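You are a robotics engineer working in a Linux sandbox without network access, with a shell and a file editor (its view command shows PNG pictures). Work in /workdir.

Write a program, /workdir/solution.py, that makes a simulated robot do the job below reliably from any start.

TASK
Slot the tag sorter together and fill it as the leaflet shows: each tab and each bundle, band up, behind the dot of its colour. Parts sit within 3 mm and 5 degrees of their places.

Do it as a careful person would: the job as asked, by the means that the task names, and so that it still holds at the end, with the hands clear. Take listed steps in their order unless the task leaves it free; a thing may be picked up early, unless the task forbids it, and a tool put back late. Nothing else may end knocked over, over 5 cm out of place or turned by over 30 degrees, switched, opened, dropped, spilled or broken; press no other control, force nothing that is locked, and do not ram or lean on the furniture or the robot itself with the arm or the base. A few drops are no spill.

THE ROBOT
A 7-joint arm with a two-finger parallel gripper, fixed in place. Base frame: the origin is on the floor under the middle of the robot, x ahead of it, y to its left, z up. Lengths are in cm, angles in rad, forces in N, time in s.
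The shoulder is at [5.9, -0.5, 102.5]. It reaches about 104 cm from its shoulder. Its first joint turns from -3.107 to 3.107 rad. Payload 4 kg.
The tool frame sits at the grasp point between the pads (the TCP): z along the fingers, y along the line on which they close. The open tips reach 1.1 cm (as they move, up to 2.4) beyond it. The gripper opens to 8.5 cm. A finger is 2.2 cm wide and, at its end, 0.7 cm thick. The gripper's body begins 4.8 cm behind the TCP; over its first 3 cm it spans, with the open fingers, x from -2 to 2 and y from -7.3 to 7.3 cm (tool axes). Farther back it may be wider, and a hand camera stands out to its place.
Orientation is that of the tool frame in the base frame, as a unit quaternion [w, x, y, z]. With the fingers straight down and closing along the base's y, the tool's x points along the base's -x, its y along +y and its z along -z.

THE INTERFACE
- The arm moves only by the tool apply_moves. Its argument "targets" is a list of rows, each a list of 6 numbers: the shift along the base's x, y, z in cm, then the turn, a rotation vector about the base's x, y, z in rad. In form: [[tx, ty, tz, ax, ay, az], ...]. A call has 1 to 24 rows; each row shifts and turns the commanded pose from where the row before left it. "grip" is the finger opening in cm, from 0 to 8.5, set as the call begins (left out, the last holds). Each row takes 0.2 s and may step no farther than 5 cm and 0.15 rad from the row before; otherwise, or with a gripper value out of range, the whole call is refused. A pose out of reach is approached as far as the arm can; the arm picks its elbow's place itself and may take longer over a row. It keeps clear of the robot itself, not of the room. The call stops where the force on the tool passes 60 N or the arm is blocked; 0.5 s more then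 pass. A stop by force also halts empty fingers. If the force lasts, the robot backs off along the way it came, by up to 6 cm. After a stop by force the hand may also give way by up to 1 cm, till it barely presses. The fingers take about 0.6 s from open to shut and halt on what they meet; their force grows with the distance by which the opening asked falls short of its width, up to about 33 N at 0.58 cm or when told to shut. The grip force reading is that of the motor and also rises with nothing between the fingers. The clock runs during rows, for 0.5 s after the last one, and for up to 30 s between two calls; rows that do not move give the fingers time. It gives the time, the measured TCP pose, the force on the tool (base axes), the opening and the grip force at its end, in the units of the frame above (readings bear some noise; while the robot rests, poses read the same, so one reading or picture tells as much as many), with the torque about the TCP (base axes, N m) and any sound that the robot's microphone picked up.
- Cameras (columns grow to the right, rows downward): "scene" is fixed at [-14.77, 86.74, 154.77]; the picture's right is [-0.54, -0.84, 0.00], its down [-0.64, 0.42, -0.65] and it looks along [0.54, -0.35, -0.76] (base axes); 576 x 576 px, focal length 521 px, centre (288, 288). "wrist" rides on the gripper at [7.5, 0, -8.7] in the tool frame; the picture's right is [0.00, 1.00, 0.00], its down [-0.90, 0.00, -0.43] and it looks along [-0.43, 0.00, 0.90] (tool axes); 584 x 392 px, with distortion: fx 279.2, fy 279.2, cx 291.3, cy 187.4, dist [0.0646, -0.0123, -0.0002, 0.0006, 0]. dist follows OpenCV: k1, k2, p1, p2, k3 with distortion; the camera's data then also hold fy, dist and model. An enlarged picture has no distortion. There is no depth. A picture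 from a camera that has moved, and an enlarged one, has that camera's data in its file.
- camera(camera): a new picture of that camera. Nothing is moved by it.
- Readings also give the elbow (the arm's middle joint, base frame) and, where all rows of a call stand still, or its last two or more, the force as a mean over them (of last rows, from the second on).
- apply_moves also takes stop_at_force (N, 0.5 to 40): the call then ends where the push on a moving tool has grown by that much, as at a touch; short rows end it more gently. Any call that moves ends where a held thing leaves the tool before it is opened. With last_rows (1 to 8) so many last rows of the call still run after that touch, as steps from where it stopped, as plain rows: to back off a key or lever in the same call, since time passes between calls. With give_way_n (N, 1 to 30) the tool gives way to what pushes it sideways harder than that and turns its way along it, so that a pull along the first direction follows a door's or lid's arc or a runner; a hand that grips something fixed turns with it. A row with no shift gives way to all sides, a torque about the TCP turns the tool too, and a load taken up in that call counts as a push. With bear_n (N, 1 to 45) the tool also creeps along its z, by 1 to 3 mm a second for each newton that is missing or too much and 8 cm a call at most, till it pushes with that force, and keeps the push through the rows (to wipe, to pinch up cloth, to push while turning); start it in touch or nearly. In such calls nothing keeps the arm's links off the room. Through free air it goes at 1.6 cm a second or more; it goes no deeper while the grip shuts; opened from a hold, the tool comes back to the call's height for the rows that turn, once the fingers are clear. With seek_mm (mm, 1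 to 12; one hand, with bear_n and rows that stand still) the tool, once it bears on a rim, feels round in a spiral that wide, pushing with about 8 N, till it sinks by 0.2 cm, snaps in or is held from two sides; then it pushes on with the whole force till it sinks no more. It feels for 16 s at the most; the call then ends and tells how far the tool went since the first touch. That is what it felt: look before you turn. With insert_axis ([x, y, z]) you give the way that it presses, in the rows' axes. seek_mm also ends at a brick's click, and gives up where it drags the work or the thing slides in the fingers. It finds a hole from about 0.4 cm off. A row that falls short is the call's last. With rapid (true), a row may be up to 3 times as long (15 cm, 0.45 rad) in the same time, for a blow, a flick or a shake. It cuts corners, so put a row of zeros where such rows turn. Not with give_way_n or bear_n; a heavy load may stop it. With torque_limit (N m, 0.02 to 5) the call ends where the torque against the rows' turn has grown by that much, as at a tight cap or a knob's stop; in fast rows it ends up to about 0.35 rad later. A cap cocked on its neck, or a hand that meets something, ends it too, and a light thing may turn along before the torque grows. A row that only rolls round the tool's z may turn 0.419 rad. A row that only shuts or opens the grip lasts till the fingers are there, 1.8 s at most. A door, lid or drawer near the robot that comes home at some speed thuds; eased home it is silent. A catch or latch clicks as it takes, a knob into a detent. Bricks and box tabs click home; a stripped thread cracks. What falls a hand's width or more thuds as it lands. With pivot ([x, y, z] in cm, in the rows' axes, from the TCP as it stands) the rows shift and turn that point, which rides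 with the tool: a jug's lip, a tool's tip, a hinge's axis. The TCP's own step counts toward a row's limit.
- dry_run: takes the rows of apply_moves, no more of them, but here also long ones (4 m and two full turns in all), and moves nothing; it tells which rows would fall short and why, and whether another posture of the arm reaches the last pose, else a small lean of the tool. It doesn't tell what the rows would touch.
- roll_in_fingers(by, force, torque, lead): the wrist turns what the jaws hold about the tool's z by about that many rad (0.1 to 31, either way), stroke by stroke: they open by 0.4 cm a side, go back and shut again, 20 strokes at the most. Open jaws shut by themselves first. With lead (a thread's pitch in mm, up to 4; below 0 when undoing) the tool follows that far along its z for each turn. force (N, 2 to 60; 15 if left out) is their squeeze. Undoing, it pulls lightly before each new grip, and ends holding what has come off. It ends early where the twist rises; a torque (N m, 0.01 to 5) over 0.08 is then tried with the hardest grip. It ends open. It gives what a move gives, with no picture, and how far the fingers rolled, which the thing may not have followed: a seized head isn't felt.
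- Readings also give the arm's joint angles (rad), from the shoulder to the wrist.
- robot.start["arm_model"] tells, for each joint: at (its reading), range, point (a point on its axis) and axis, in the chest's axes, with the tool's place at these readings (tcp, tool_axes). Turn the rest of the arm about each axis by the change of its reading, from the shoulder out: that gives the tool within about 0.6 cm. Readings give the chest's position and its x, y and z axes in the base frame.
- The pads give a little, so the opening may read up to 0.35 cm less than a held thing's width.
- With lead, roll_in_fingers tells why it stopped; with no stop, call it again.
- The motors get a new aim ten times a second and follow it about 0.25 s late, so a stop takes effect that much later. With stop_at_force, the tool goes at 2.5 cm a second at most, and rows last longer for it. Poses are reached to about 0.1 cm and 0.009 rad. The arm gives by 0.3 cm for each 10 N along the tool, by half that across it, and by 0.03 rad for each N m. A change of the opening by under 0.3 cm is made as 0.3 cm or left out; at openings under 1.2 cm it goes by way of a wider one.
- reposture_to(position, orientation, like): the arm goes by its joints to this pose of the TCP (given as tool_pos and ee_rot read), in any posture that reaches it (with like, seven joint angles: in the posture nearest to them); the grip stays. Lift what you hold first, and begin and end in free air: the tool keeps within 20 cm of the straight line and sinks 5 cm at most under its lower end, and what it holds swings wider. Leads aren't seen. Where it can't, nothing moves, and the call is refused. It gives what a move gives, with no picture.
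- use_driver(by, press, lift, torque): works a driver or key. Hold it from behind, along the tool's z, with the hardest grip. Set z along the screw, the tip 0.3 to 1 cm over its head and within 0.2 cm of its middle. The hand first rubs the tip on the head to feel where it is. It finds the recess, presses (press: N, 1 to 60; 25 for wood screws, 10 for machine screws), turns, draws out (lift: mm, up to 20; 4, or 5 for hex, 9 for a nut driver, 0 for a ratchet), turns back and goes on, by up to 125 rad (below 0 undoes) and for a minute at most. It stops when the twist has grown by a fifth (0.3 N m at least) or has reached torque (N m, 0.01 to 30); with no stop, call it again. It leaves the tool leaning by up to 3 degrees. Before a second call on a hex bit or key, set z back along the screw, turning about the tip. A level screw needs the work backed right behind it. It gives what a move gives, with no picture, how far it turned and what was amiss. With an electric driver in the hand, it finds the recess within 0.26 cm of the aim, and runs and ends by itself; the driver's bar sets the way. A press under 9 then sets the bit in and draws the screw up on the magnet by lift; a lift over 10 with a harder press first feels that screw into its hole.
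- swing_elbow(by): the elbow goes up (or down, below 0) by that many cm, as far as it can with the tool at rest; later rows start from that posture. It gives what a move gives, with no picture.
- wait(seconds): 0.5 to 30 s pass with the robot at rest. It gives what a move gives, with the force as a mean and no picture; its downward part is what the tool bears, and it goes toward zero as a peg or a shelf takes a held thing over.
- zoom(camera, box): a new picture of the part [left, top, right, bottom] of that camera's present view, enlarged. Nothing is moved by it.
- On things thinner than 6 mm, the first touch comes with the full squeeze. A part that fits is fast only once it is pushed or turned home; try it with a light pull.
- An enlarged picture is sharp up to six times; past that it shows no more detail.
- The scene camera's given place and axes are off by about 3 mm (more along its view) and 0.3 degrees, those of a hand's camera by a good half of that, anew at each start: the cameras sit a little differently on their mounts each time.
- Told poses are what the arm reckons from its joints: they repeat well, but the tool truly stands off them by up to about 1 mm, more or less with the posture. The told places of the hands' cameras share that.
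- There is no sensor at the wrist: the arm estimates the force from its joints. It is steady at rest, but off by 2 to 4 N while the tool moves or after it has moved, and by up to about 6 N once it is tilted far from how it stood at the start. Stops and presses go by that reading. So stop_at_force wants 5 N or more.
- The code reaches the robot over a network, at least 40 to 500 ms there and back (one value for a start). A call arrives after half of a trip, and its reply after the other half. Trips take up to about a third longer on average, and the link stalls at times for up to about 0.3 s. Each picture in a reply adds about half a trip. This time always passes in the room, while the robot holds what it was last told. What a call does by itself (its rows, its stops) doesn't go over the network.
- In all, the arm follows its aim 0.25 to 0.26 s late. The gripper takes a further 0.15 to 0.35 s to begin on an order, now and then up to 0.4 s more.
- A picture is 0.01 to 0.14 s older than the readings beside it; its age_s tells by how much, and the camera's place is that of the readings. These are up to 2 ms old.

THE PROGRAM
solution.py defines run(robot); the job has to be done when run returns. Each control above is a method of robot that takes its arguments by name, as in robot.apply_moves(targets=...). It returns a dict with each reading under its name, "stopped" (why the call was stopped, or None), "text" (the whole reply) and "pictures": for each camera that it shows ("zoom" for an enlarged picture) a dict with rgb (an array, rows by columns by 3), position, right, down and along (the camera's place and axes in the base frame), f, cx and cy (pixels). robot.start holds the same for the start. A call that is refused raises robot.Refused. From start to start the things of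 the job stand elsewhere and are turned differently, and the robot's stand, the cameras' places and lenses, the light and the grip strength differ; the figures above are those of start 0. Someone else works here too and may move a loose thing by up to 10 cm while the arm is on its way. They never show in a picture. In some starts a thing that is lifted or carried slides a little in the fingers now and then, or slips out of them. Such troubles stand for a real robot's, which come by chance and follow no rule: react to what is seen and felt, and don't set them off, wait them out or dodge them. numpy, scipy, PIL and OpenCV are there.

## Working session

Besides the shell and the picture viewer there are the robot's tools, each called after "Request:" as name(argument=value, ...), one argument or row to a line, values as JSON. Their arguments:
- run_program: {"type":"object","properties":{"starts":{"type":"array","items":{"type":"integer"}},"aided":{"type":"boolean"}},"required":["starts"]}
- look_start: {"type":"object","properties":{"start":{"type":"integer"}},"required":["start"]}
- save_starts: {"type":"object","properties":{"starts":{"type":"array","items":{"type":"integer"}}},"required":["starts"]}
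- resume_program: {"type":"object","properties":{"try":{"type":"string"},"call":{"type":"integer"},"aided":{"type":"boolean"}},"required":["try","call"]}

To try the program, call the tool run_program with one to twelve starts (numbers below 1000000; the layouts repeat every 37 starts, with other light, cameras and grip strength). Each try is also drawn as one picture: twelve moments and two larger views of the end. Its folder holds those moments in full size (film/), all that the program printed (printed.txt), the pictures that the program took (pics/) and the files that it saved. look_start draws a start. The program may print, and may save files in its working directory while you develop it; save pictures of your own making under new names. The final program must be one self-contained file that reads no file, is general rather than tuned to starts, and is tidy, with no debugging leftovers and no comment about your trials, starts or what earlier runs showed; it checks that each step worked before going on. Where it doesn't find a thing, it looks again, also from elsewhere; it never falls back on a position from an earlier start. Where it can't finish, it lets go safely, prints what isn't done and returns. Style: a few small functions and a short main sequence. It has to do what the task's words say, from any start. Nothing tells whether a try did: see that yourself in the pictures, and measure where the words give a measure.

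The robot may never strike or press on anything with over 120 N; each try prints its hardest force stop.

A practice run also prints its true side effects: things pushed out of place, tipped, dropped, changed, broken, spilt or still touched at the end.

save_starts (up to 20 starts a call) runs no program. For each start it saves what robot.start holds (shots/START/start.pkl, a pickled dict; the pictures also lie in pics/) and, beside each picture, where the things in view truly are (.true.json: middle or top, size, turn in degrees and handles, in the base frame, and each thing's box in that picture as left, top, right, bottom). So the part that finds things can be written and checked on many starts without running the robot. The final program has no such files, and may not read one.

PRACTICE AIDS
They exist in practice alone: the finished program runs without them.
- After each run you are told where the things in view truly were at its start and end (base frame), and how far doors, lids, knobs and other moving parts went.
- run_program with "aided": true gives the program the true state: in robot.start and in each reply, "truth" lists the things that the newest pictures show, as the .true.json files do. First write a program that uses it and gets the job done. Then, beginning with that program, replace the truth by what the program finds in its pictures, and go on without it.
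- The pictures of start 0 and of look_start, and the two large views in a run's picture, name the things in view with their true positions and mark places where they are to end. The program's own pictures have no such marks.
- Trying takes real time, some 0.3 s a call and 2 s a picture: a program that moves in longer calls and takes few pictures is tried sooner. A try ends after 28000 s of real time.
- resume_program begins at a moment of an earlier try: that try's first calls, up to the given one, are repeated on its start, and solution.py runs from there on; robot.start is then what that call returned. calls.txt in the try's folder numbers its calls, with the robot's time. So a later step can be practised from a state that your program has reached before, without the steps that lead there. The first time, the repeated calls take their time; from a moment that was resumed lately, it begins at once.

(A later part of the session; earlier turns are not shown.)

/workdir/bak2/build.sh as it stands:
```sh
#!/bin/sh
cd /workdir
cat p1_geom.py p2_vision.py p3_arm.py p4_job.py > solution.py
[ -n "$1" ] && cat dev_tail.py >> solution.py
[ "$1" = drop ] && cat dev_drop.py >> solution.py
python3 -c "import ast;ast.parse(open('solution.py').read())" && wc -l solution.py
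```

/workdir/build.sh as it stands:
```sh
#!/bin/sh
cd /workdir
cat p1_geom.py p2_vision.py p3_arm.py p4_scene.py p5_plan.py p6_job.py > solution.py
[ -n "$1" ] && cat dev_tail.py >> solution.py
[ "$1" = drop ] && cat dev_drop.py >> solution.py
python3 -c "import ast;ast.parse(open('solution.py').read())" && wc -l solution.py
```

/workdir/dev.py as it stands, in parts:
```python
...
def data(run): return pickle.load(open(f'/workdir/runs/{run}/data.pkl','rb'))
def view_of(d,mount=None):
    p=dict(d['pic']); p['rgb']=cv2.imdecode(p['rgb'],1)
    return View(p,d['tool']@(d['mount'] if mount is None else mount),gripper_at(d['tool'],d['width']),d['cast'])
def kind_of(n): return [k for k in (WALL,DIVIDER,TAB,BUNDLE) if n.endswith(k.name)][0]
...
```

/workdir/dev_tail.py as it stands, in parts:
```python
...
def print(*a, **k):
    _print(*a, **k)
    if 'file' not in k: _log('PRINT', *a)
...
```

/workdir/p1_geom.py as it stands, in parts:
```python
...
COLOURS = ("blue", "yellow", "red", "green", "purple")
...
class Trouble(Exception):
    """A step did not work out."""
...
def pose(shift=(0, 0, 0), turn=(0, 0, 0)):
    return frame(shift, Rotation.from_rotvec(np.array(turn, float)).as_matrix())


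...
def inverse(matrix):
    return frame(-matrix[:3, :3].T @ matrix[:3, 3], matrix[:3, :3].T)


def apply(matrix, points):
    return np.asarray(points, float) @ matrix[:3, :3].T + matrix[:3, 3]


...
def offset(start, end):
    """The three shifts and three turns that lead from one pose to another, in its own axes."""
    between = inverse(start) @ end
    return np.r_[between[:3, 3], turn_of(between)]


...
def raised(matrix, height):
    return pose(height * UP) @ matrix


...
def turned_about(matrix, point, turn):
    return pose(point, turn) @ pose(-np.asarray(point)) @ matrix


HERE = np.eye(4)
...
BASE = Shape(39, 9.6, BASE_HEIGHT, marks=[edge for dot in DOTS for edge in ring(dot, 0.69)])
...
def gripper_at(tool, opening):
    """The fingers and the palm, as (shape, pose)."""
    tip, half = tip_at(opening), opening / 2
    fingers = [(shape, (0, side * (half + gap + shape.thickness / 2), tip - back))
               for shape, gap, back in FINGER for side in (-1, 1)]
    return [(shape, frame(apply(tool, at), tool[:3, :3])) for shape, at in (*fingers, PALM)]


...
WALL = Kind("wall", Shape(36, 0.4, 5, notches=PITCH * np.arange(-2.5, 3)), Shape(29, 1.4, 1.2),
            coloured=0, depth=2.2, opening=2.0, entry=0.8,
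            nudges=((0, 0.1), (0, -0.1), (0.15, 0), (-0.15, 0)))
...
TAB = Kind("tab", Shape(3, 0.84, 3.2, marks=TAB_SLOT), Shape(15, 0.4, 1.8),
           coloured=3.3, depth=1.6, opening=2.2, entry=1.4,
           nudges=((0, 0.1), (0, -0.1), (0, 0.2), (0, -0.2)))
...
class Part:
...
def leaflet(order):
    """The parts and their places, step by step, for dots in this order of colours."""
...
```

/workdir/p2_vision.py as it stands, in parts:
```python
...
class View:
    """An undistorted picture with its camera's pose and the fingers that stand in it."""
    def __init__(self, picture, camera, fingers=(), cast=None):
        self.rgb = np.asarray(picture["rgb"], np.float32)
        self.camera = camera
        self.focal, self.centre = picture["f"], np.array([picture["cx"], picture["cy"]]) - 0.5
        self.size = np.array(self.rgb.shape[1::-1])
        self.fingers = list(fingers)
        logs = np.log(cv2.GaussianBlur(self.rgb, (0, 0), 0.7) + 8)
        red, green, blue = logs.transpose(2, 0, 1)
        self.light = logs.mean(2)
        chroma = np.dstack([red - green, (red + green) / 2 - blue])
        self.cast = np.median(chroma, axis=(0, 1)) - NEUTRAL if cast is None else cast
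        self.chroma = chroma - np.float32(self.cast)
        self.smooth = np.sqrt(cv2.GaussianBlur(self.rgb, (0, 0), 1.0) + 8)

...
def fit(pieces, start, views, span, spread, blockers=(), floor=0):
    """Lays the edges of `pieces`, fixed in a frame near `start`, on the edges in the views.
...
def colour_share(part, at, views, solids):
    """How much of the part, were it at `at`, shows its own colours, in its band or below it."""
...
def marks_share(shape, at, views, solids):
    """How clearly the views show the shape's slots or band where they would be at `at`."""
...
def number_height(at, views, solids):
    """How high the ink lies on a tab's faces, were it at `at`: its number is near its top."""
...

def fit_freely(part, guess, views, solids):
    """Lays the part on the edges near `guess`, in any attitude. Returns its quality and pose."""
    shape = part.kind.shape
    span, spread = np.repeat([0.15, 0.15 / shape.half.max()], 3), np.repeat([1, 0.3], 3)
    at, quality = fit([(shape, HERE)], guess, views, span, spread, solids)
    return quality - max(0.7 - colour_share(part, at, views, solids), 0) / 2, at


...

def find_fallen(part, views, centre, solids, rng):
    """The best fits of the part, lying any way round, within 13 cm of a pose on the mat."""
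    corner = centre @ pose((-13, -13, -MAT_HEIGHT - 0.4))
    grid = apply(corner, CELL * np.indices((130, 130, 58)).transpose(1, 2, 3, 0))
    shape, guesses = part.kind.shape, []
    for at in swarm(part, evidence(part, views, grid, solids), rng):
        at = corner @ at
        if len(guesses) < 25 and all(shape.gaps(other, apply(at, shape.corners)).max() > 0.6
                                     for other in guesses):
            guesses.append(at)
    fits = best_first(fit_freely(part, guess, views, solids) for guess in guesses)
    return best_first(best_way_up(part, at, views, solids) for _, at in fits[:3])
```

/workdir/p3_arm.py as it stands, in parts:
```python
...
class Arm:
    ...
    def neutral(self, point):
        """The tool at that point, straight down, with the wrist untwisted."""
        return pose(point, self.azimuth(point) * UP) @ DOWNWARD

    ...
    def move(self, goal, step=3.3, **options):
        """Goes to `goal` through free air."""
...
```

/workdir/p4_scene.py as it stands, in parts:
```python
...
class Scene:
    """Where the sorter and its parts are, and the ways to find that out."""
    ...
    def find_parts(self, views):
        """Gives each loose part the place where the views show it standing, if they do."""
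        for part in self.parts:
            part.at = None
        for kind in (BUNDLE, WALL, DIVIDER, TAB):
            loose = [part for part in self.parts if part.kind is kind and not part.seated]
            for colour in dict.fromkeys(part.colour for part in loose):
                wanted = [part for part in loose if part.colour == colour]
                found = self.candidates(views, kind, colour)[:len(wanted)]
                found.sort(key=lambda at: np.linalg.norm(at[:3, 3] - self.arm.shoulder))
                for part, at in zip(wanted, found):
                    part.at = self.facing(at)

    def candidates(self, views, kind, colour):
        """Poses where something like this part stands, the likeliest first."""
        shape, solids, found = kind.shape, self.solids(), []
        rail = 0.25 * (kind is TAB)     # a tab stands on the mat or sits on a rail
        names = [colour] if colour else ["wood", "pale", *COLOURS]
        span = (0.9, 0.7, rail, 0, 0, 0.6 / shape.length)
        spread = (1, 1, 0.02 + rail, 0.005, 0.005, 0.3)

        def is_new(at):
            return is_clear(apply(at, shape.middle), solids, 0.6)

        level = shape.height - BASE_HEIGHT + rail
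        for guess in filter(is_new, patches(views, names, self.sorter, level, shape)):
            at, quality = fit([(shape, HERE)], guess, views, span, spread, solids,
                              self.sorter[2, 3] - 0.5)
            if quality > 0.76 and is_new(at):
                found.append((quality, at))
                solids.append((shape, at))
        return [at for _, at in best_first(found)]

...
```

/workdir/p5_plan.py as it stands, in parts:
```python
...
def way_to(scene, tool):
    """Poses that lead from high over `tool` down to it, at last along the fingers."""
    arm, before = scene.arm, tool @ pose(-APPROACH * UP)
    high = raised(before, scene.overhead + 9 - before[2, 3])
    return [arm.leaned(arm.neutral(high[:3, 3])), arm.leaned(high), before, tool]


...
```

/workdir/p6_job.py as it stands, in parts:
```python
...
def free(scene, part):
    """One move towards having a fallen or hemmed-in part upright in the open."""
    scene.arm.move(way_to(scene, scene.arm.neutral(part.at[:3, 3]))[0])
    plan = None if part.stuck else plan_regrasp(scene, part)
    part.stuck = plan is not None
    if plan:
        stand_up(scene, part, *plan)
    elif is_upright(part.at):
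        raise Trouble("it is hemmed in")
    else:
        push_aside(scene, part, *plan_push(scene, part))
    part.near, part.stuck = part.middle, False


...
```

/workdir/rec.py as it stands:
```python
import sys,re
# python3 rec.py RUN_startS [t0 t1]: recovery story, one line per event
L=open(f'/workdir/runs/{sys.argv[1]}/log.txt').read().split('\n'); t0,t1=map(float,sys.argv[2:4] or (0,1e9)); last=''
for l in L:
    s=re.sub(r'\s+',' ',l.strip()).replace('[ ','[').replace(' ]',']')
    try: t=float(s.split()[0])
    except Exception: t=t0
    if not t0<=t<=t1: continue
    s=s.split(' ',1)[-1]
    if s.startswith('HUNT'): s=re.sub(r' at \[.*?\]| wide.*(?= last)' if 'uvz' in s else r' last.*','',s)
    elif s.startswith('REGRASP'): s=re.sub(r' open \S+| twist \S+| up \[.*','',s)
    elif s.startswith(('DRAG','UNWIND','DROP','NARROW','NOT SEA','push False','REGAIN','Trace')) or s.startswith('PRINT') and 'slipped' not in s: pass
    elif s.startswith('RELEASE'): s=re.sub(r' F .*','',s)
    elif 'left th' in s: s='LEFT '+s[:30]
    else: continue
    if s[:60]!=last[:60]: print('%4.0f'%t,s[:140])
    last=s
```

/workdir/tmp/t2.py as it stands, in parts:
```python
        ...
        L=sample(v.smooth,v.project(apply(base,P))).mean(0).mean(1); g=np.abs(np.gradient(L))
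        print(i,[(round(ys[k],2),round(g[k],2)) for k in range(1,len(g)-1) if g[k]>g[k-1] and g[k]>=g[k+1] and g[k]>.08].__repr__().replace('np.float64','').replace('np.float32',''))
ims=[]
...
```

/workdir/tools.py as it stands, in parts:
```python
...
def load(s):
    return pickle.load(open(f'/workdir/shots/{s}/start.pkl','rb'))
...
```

Request:
run_program(
  starts=[38,40,42],
)

```text
start 38: the program ran to its end; ended at 1584 s after 848 calls; force stops 0; side effects: none; picture: runs/026_start38/film.png
truly, at the start (base frame, cm): long wall middle [50.5, 55.5, 77.1], turned -45.0 degrees; long wall middle [53.4, 58.3, 77.1], turned -45.0 degrees; divider middle [20.6, 60.7, 77.4], turned -45.0 degrees; divider middle [14.5, 66.8, 77.4], turned -45.0 degrees; divider middle [23.7, 63.8, 77.4], turned -45.0 degrees; divider middle [17.6, 69.9, 77.4], turned -45.0 degrees; divider middle [26.9, 66.9, 77.4], turned -45.0 degrees; divider middle [20.7, 73.0, 77.4], turned -45.0 degrees; blue size tab middle [42.8, 38.5, 76.6], turned -45.0 degrees; blue tag bundle middle [66.0, 23.2, 79.1], turned -45.0 degrees; yellow size tab middle [29.9, 50.2, 76.2], turned -38.0 degrees; yellow tag bundle middle [70.0, 27.2, 79.1], turned -45.0 degrees; red size tab middle [47.4, 34.0, 76.6], turned -45.0 degrees; red tag bundle middle [62.1, 19.2, 79.1], turned -45.0 degrees; green size tab middle [33.6, 47.7, 76.6], turned -45.0 degrees; green tag bundle middle [60.0, 29.3, 79.1], turned -45.0 degrees
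truly, at the end (base frame, cm): long wall middle [43.6, 48.6, 78.1], turned -45.0 degrees; long wall middle [46.3, 51.3, 78.1], turned -45.0 degrees; divider middle [33.3, 61.6, 79.2], turned -135.0 degrees; divider middle [42.6, 52.3, 79.2], turned -135.0 degrees; divider middle [38.0, 56.9, 79.2], turned -135.0 degrees; divider middle [51.9, 43.0, 79.2], turned -135.0 degrees; divider middle [47.3, 47.6, 79.2], turned -135.0 degrees; divider middle [56.6, 38.3, 79.2], turned -135.0 degrees; blue size tab middle [34.2, 58.0, 80.8], turned -45.0 degrees; blue tag bundle middle [35.7, 59.3, 80.9], turned -45.0 degrees; yellow size tab middle [38.9, 53.3, 80.8], turned -45.0 degrees; yellow tag bundle middle [40.3, 54.7, 80.9], turned -45.0 degrees; red size tab middle [43.6, 48.6, 80.8], turned -45.0 degrees; red tag bundle middle [44.9, 50.1, 80.9], turned -45.0 degrees; green size tab middle [48.2, 43.9, 80.8], turned -45.0 degrees; green tag bundle middle [49.5, 45.3, 80.9], turned -45.0 degrees
red bundle: it slipped out of the fingers
The sorter is built and filled.

start 40: the program ran to its end; ended at 1211 s after 669 calls; force stops 0; side effects: none; picture: runs/026_start40/film.png
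truly, at the start (base frame, cm): long wall middle [39.9, 52.0, 77.1], turned -45.0 degrees; long wall middle [42.8, 54.8, 77.1], turned -45.0 degrees; divider middle [10.0, 57.1, 77.4], turned -45.0 degrees; divider middle [3.9, 63.3, 77.4], turned -45.0 degrees; divider middle [13.1, 60.2, 77.4], turned -45.0 degrees; divider middle [7.0, 66.4, 77.4], turned -45.0 degrees; divider middle [16.3, 63.4, 77.4], turned -45.0 degrees; divider middle [10.1, 69.5, 77.4], turned -45.0 degrees; blue size tab middle [32.2, 35.0, 76.6], turned -45.0 degrees; blue tag bundle middle [55.4, 19.7, 79.1], turned -45.0 degrees; yellow size tab middle [18.4, 48.8, 76.6], turned -45.0 degrees; yellow tag bundle middle [59.4, 23.6, 79.1], turned -45.0 degrees; red size tab middle [36.8, 30.4, 76.6], turned -45.0 degrees; red tag bundle middle [51.5, 15.7, 79.1], turned -45.0 degrees; green size tab middle [23.0, 44.2, 76.6], turned -45.0 degrees; green tag bundle middle [49.4, 25.7, 79.1], turned -45.0 degrees
truly, at the end (base frame, cm): long wall middle [33.0, 45.1, 78.1], turned -45.0 degrees; long wall middle [35.6, 47.7, 78.1], turned -45.0 degrees; divider middle [22.7, 58.1, 79.2], turned -135.0 degrees; divider middle [32.0, 48.7, 79.2], turned -135.0 degrees; divider middle [27.3, 53.4, 79.2], turned -135.0 degrees; divider middle [41.3, 39.4, 79.2], turned -135.0 degrees; divider middle [36.6, 44.1, 79.2], turned -135.0 degrees; divider middle [46.0, 34.7, 79.2], turned -135.0 degrees; blue size tab middle [23.6, 54.4, 80.8], turned -45.0 degrees; blue tag bundle middle [25.0, 55.7, 80.9], turned -45.0 degrees; yellow size tab middle [28.3, 49.7, 80.8], turned -45.0 degrees; yellow tag bundle middle [29.6, 51.0, 80.9], turned -45.0 degrees; red size tab middle [33.0, 45.0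, 80.8], turned -45.0 degrees; red tag bundle middle [34.4, 46.5, 80.9], turned -45.0 degrees; green size tab middle [37.7, 40.3, 80.8], turned -45.0 degrees; green tag bundle middle [38.9, 41.6, 80.9], turned -45.0 degrees
The sorter is built and filled.

start 42: the program ran to its end; ended at 1221 s after 763 calls; force stops 0; side effects: none; picture: runs/026_start42/film.png
truly, at the start (base frame, cm): long wall middle [50.6, 41.4, 77.1], turned -45.0 degrees; long wall middle [53.4, 44.2, 77.1], turned -45.0 degrees; divider middle [20.6, 46.5, 77.4], turned -45.0 degrees; divider middle [14.5, 52.7, 77.4], turned -45.0 degrees; divider middle [23.7, 49.6, 77.4], turned -45.0 degrees; divider middle [17.6, 55.8, 77.4], turned -45.0 degrees; divider middle [26.9, 52.8, 77.4], turned -45.0 degrees; divider middle [20.7, 58.9, 77.4], turned -45.0 degrees; blue size tab middle [42.8, 24.4, 76.6], turned -45.0 degrees; blue tag bundle middle [66.0, 9.1, 79.1], turned -45.0 degrees; yellow size tab middle [29.0, 38.2, 76.6], turned -45.0 degrees; yellow tag bundle middle [70.0, 13.0, 79.1], turned -45.0 degrees; red size tab middle [47.4, 19.8, 76.6], turned -45.0 degrees; red tag bundle middle [62.1, 5.1, 79.1], turned -45.0 degrees; green size tab middle [33.6, 33.6, 76.6], turned -45.0 degrees; green tag bundle middle [60.0, 15.1, 79.1], turned -45.0 degrees
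truly, at the end (base frame, cm): long wall middle [43.7, 34.6, 78.1], turned -45.0 degrees; long wall middle [46.4, 37.3, 78.1], turned -45.0 degrees; divider middle [33.5, 47.6, 79.2], turned -135.0 degrees; divider middle [42.8, 38.3, 79.2], turned -135.0 degrees; divider middle [38.1, 43.0, 79.2], turned -135.0 degrees; divider middle [52.1, 29.0, 79.2], turned -135.0 degrees; divider middle [47.4, 33.6, 79.2], turned -135.0 degrees; divider middle [56.8, 24.3, 79.2], turned -135.0 degrees; blue size tab middle [34.4, 44.0, 80.8], turned -45.0 degrees; blue tag bundle middle [35.8, 45.2, 80.9], turned -45.0 degrees; yellow size tab middle [39.1, 39.2, 80.8], turned -45.0 degrees; yellow tag bundle middle [40.4, 40.6, 80.9], turned -45.0 degrees; red size tab middle [43.7, 34.6, 80.8], turned -45.0 degrees; red tag bundle middle [45.1, 36.0, 80.9], turned -45.0 degrees; green size tab middle [48.4, 29.9, 80.8], turned -45.0 degrees; green tag bundle middle [49.7, 31.3, 80.9], turned -45.0 degrees
The sorter is built and filled.
```

```bash
cd /workdir; for s in 38 40 42; do echo "== $s"; python3 rec.py 026_start$s | cut -c1-120; grep -c WIDE_VIEWS runs/026_start$s/log.txt; done
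```

```text
== 38
  72 DROP fake part move wall [2. -2.26 0.] -0.06
 174 HUNT wall pic 27 -> uvz [0.02 7.99 2.48] up [0. -0. 1.] last [0.4 0.4]
 239 DROP fake base move wall [-2.55 -3.18 0.] -0.03
 246 REGAIN
 304 DROP fake base move divider [-1.56 -2.5 0.] -0.12
 312 REGAIN
 527 DROP fake part move divider [0.73 3.44 0.] -0.33
 610 HUNT divider pic 75 -> uvz [-33.48 -0.67 2.74] up [0. -0. 1.] last [0.78 0.38]
 666 DROP fake base move blue tab [-2.04 -0.95 0.] -0.15
 673 REGAIN
 709 DROP fake part move purple tab [-2.09 4.41 0.] -0.39
 795 HUNT purple tab pic 99 -> uvz [-0. -9.5 1.94] up [0. -0.01 1.] last [0.68 0.31 0.32 0.35]
 878 NARROW 1.74
 952 HUNT red tab at [35.66 -11.44] pic 117 -> wide [0.56 0.53 0.46]
1092 DROP fake part move red bundle [1.68 4.91 0.] 0.08
1180 HUNT red bundle pic 147 -> uvz [33.78 -9.54 4.47] up [-0. 0. 1.] last [0.72 0.64]
1195 LEFT rows ['take', 'move'] stopped 
1276 HUNT red bundle pic 159 -> uvz [33.79 -9.57 4.47] up [0. 0.01 1.] last [0.72 0.69]
1352 HUNT red bundle pic 171 -> uvz [33.77 -9.55 4.49] up [0. 0. 1.] last [0.79 0.66]
1367 DROP fake base move red bundle [2.02 -1.67 0.] -0.03
1375 REGAIN
1580 PRINT The sorter is built and filled.
2
== 40
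 120 DROP fake part move wall [3.37 3.25 0.] -0.34
 211 HUNT wall pic 31 -> uvz [-0.01 11.99 2.5] up [-0. 0. 1.] last [0.4 0.4]
 235 DROP fake base move wall [-1.6 1.38 0.] 0.16
 242 REGAIN
 280 DROP fake part move divider [5.66 4.94 0.] 0.33
 366 HUNT divider pic 51 -> uvz [-24.85 -9.51 2.79] up [0. 0.01 1.] last [0.66 0.35]
 464 DROP fake base move divider [2.96 0.39 0.] -0.15
 472 REGAIN
 684 DROP fake part move blue tab [0.95 2.41 0.] 0.18
 767 HUNT blue tab pic 95 -> uvz [6.5 -9.5 1.99] up [0.01 -0. 1.] last [0.64 0.28 0.25 0.28]
 823 DROP fake base move purple tab [0.93 -0.52 0.] -0.08
 829 REGAIN
 964 DROP fake base move purple bundle [0.38 2.46 0.] -0.12
 972 REGAIN
1207 PRINT The sorter is built and filled.
1
== 42
  79 DROP fake base move wall [-0.51 3.13 0.] 0.00
  85 REGAIN
 117 DROP fake part move wall [5.07 0.46 0.] -0.17
 198 HUNT wall pic 35 -> uvz [1.54 11.98 2.47] up [0. -0. -1.] last [0.4 0.4]
 213 REGRASP none
 228 DRAG wall tilt 0 to uvz [1.63 12.64 2.47] up [0. -0. -1.]
 295 HUNT wall pic 47 -> uvz [1.59 12.04 2.47] up [0. 0. -1.] last [0.4 0.4]
 309 REGRASP none
 322 DRAG wall tilt 0 to uvz [1.6 12.71 2.47] up [0. 0. -1.]
 393 HUNT wall pic 59 -> uvz [0.05 12.2 2.49] up [0. -0. 1.] last [0.4 0.4]
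 432 DROP fake part move divider [-5.44 4.53 0.] 0.01
 506 HUNT divider pic 75 -> uvz [-24.82 -9.24 2.76] up [-0. -0. 1.] last [0.77 0.39]
 627 DROP fake base move divider [-2.61 0.62 0.] 0.01
 634 REGAIN
 819 DROP fake base move blue tab [-2.54 -2.43 0.] -0.17
 825 REGAIN
 884 DROP fake part move red tab [-0.4 5.42 0.] 0.13
 962 HUNT red tab pic 135 -> uvz [13. -9.32 1.99] up [-0. -0. 1.] last [0.69 0.37 0.34 0.34]
1046 DROP fake base move green bundle [-1.5 -2.1 0.] 0.05
1053 REGAIN
1219 PRINT The sorter is built and filled.
1
```

```bash
cd /workdir && grep -E "found" runs/026_start38/log.txt | sed 's/  */ /g' | cut -c1-420; grep -A8 "INSTALL red tab" runs/026_start38/log.txt | sed 's/  */ /g' | cut -c1-130 | head -9
cat > tmp/w2.py <<'E'
__name__='x'; exec(open('dev.py').read())
D=data('026_start42'); mat=raised([x for x in D if x['parts'] and x['parts'][0][1] is not None][0]['sorter'],-1.8)
for i in (35,47):
  d=D[i]; part=Part(WALL,HERE)
  solids=[(BASE,d['sorter'])]+[(kind_of(m).shape,at) for m,at,se in d['parts'] if at is not None and (m!='wall' or se)]
  for n in (6,12):
    views=[view_of(x) for x in D[i-11:i-11+n]]
    for g in (mat@pose((0,12,5)),mat@pose((1.55,12,0),(0,np.pi,0))):
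        q,at=fit_freely(part,g,views,solids); print(i,n,'%.2f'%q,offset(mat,at)[:3],at[2,2].round(1))
E
python3 tmp/w2.py
```

```text
 72.0 found wal(0.0,8.0,3.2) wal(0.0,12.0,3.2) div(-24.8,-9.5,3.8) div(-24.8,-5.1,3.8) div(-33.5,-9.5,3.8) div(-24.8,-0.7,3.8) div(-33.5,-5.1,3.8) div(-33.5,-0.7,3.8) blu(6.5,-9.5,1.8) yel(-10.8,-10.4,1.3) red(35.7,-11.4,1.7) gre(-6.5,-9.5,1.7) pur(0.0,-9.5,1.8) blu(33.8,-3.9,7.2) yel(33.8,1.7,7.2) red(33.8,-9.5,7.2) gre(25.2,-4.0,7.2) pur(25.2,-9.5,7.2)
1010.2 found red(13.0,-9.6,1.7) blu(33.8,-4.0,7.2) yel(33.8,1.6,7.2) red(33.8,-9.6,7.2) gre(25.2,-4.0,7.2) pur(25.2,-9.6,7.2)
 911.2 INSTALL red tab
 920.4 fit measure pic 111 [ 0.61 -0.49 0.12 -0.06 -0. 7.18] q 0.33
 920.4 fit measure pic 111 [-0.01 -0.02 -0.04 -1.35 -0. 0.1 ] q 0.42
 951.5 HUNT red tab at [ 35.66 -11.44] pic 117 -> wide [0.56 0.53 0.46] last [0.45 0.42 0.4 0.5 ]
 951.5 WIDE_VIEWS
1010.2 fit track pic 125 [-0.04 0.02 -0. -0. -0. 0.02] q 0.92
1010.2 found red(13.0,-9.6,1.7) blu(33.8,-4.0,7.2) yel(33.8,1.6,7.2) red(33.8,-9.6,7.2) gre(25.2,-4.0,7.2) pur(25.2,-9.6,7.2)
1023.3 fit measure pic 127 [-0.04 -0.05 -0.13 0.12 -0.01 -0.34] q 0.95
1023.3 fit measure pic 127 [-0. -0. -0. 0.13 -0. 0.04] q 0.95
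35 6 0.94 [ 0.03 11.99  4.98] 1.0
35 6 0.84 [ 1.44 11.97 -0.01] -1.0
35 12 0.93 [ 0.04 11.99  4.97] 1.0
35 12 0.79 [ 1.51 11.98 -0.03] -1.0
47 6 0.95 [ 0.06 12.04  4.98] 1.0
47 6 0.78 [ 1.54 12.05 -0.02] -1.0
47 12 0.95 [ 0.05 12.04  4.98] 1.0
47 12 0.79 [ 1.56 12.05 -0.03] -1.0
```

```bash
cd /workdir && python3 - <<'E'
def sub(f,a,b):
    s=open(f).read(); assert s.count(a)==1,(f,a,s.count(a)); open(f,'w').write(s.replace(a,b))
v,s4,j='p2_vision.py','p4_scene.py','p6_job.py'
s=open(v).read(); i=s.index('def fit_freely'); k=s.index('def find_fallen')
s=s[:i]+'''def colour_doubt(part, at, views, solids):
    """What to take off a fit's quality for a part that shows too little of its colours."""
    return max(0.7 - colour_share(part, at, views, solids), 0) / 2


def fit_freely(part, guess, views, solids):
    """Lays the part on the edges near `guess`, in any attitude. Returns its quality and pose."""
    shape = part.kind.shape
    span, spread = np.repeat([0.15, 0.15 / shape.half.max()], 3), np.repeat([1, 0.3], 3)
    if part.kind is WALL:       # it looks much the same all along
        guess, _ = fit([(shape, HERE)], guess, views, (14, 0.1, 0.1, 0, 0, 0), 14 * spread, solids)
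    at, quality = fit([(shape, HERE)], guess, views, span, spread, solids)
    return quality - colour_doubt(part, at, views, solids), at


def best_way_up(part, guess, views, solids):
    """The same, trying each end of the part as its top."""
    def likeness(found):
        quality, at = found
        number = number_height(at, views, solids) if part.kind is TAB else 0
        return quality + marks_share(part.kind.shape, at, views, solids) + number

    turns = np.arange(0, 4, 1 if part.kind is TAB else 2) * np.pi / 2
    flips = [turned_about(HERE, part.kind.shape.middle, (0, turn, 0)) for turn in turns]
    return max((fit_freely(part, guess @ flip, views, solids) for flip in flips), key=likeness)


'''+s[k:]
open(v,'w').write(s)
sub(s4,'self.candidates(views, kind, colour)[:len(wanted)]','self.candidates(wanted[0], views)[:len(wanted)]')
sub(s4,'''    def candidates(self, views, kind, colour):
        """Poses where something like this part stands, the likeliest first."""
        shape, solids, found = kind.shape, self.solids(), []
        rail = 0.25 * (kind is TAB)     # a tab stands on the mat or sits on a rail
        names = [colour] if colour else ["wood", "pale", *COLOURS]
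''','''    def candidates(self, part, views):
        """Poses where something like this part stands, the likeliest first."""
        shape, solids, found = part.kind.shape, self.solids(), []
        rail = 0.25 * (part.kind is TAB)    # a tab stands on the mat or sits on a rail
        names = [part.colour] if part.colour else ["wood", "pale", *COLOURS]
''')
sub(s4,'found.append((quality, at))','found.append((quality - colour_doubt(part, at, views, solids), at))')
sub(j,'''    scene.arm.move(way_to(scene, scene.arm.neutral(part.at[:3, 3]))[0])
''','''    if part.kind is WALL:
        raise Trouble("it is too long to be stood up")
    scene.arm.move(way_to(scene, scene.arm.neutral(part.at[:3, 3]))[0])
''')
E
cat > tmp/w3.py <<'E'
__name__='x'; exec(open('dev.py').read())
for r,i in (('026_start42',29),('026_start42',41),('026_start38',21),('026_start40',25)):
  D=data(r); mat=raised([x for x in D if x['parts'] and x['parts'][0][1] is not None][0]['sorter'],-1.8)
  d=D[i]; part=Part(WALL,HERE); views=[view_of(x) for x in D[i-5:i+1]]
  solids=[(BASE,d['sorter'])]+[(kind_of(m).shape,at) for k,(m,at,se) in enumerate(d['parts']) if at is not None and (k!=(0 if '38' in r else 1))]
  t=time.process_time(); c=apply(inverse(mat),d['parts'][0 if '38' in r else 1][1][:3,3])*(1,1,0)
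  R=find_fallen(part,views,mat@pose(c),solids,np.random.default_rng(0))
  print(r,i,[('%.2f'%q,offset(mat,at)[:3].round(1).tolist(),round(at[2,2])) for q,at in R],'%.0fs'%(time.process_time()-t),flush=True)
E
cat > tmp/s1.py <<'E'
__name__='x'; exec(open('tmp/e1.py').read()); import glob
def view_of(d,mount):
    p=dict(d['pic']); p['rgb']=cv2.imdecode(p['rgb'],1); return View(p,d['tool']@mount,gripper_at(d['tool'],d['width']),d['cast'])
cd=colour_doubt; log=[]
def colour_doubt(part,at,*a):
    r=cd(part,at,*a); log.append((str(part),r,at)); return r
for r in sorted(glob.glob('runs/02[246]_*')):
    D=pickle.load(open(r+'/data.pkl','rb')); W=[x for x in D[:30] if x['tag'] in('prepare/survey_views','survey/wide_views')]
    if not W: continue
    d0=[x for x in D if x['parts'] and x['parts'][0][1] is not None][0]; del D
    j=Scene(R()); j.steps=leaflet(COLOURS); j.sorter=d0['sorter']; log.clear()
    j.find_parts([view_of(x,d0['mount']) for x in W])
    print(r[5:],'changed',[(str(p),None if p.at is None else offset(j.sorter,p.at)[:2].round(1).tolist()) for p,(n,at,_) in zip(j.parts,d0['parts']) if p.at is None or at is None or np.linalg.norm(offset(at,p.at)[:3])>1],'doubts',[(n,round(x,2),offset(j.sorter,at)[:2].round().tolist()) for n,x,at in log if x>0.01],flush=True)
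E
(timeout 570 python3 tmp/w3.py > tmp/o1.txt 2>&1 & timeout 570 python3 tmp/s1.py > tmp/o2.txt 2>&1; wait); cat tmp/o1.txt tmp/o2.txt | sed 's/np.float64//g; s/np.float32//g' | cut -c1-250
```

```text
026_start42 29 [('0.94', [0.0, 12.0, 5.0], 1), ('0.85', [0.0, 12.0, -0.0], -1), ('0.65', [-1.5, 2.3, 2.8], -1)] 76s
026_start42 41 [('0.95', [0.1, 12.0, 5.0], 1), ('0.95', [0.1, 12.0, 5.0], 1), ('0.95', [0.1, 12.0, 5.0], 1)] 69s
026_start38 21 [('0.95', [0.0, 8.0, 5.0], 1), ('0.95', [0.0, 8.0, 5.0], 1), ('0.76', [-6.6, 8.0, 5.0], 1)] 63s
026_start40 25 [('0.91', [-0.0, 12.0, 5.0], 1), ('0.90', [-0.0, 12.0, 5.0], 1), ('0.90', [-0.0, 12.0, 5.0], 1)] 59s
022_start27 changed [] doubts [('blue tab', (0.09), [6.0, -10.0]), ('green tab', (0.1), [-6.0, -10.0]), ('purple tab', (0.1), [-0.0, -10.0])]
022_start30 changed [] doubts [('blue tab', (0.1), [6.0, -10.0]), ('green tab', (0.11), [-5.0, -8.0]), ('purple tab', (0.1), [0.0, -10.0])]
022_start31 changed [] doubts [('blue tab', (0.09), [6.0, -10.0]), ('green tab', (0.08), [-4.0, -8.0]), ('purple tab', (0.07), [1.0, -8.0])]
022_start33 changed [] doubts [('blue tab', (0.1), [6.0, -10.0]), ('red tab', (0.31), [50.0, 3.0]), ('green tab', (0.11), [-6.0, -10.0]), ('purple tab', (0.1), [0.0, -10.0])]
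022_start35 changed [('red tab', [13.0, -9.5])] doubts [('blue tab', (0.02), [6.0, -10.0]), ('red tab', (0.35), [36.0, -11.0]), ('green tab', (0.06), [-7.0, -10.0]), ('purple tab', (0.08), [0.0, -10.0])]
024_start14 changed [] doubts [('red bundle', (0.02), [34.0, -10.0]), ('blue tab', (0.07), [7.0, -10.0]), ('red tab', (0.17), [50.0, 3.0]), ('green tab', (0.09), [-5.0, -8.0]), ('purple tab', (0.1), [0.0, -10.0])]
024_start16 changed [] doubts [('blue tab', (0.1), [6.0, -10.0]), ('green tab', (0.04), [-8.0, -8.0]), ('purple tab', (0.07), [-0.0, -10.0])]
024_start32 changed [] doubts [('blue bundle', (0.01), [34.0, -4.0]), ('red bundle', (0.03), [34.0, -10.0]), ('blue tab', (0.15), [5.0, -8.0]), ('red tab', (0.02), [13.0, -10.0]), ('red tab', (0.18), [50.0, 3.0]), ('green tab', (0.1), [-6.0, -10.0]),
024_start34 changed [] doubts [('blue tab', (0.07), [6.0, -10.0]), ('green tab', (0.03), [-6.0, -10.0]), ('purple tab', (0.06), [-0.0, -10.0])]
024_start36 changed [] doubts [('blue tab', (0.05), [6.0, -10.0]), ('green tab', (0.04), [-6.0, -10.0]), ('purple tab', (0.07), [-0.0, -10.0])]
024_start44 changed [] doubts [('blue tab', (0.11), [6.0, -10.0]), ('red tab', (0.18), [50.0, 3.0]), ('green tab', (0.07), [-6.0, -10.0]), ('purple tab', (0.1), [0.0, -10.0])]
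026_start38 changed [('wall', [0.0, 8.0]), ('red tab', [13.0, -9.5])] doubts [('red bundle', (0.03), [34.0, -10.0]), ('blue tab', (0.03), [6.0, -10.0]), ('yellow tab', (0.02), [-11.0, -10.0]), ('red tab', (0.35), [36.0, -11.0]), ('green tab', (0.13),
026_start40 changed [] doubts [('blue bundle', (0.02), [34.0, -4.0]), ('blue tab', (0.09), [7.0, -10.0]), ('red tab', (0.21), [50.0, 3.0]), ('green tab', (0.09), [-6.0, -10.0]), ('purple tab', (0.1), [-0.0, -10.0])]
026_start42 changed [] doubts [('blue tab', (0.07), [6.0, -10.0]), ('green tab', (0.05), [-6.0, -10.0]), ('purple tab', (0.09), [0.0, -10.0])]
```

```bash
cd /workdir && ./build.sh dev
```

```text
1744 solution.py
```

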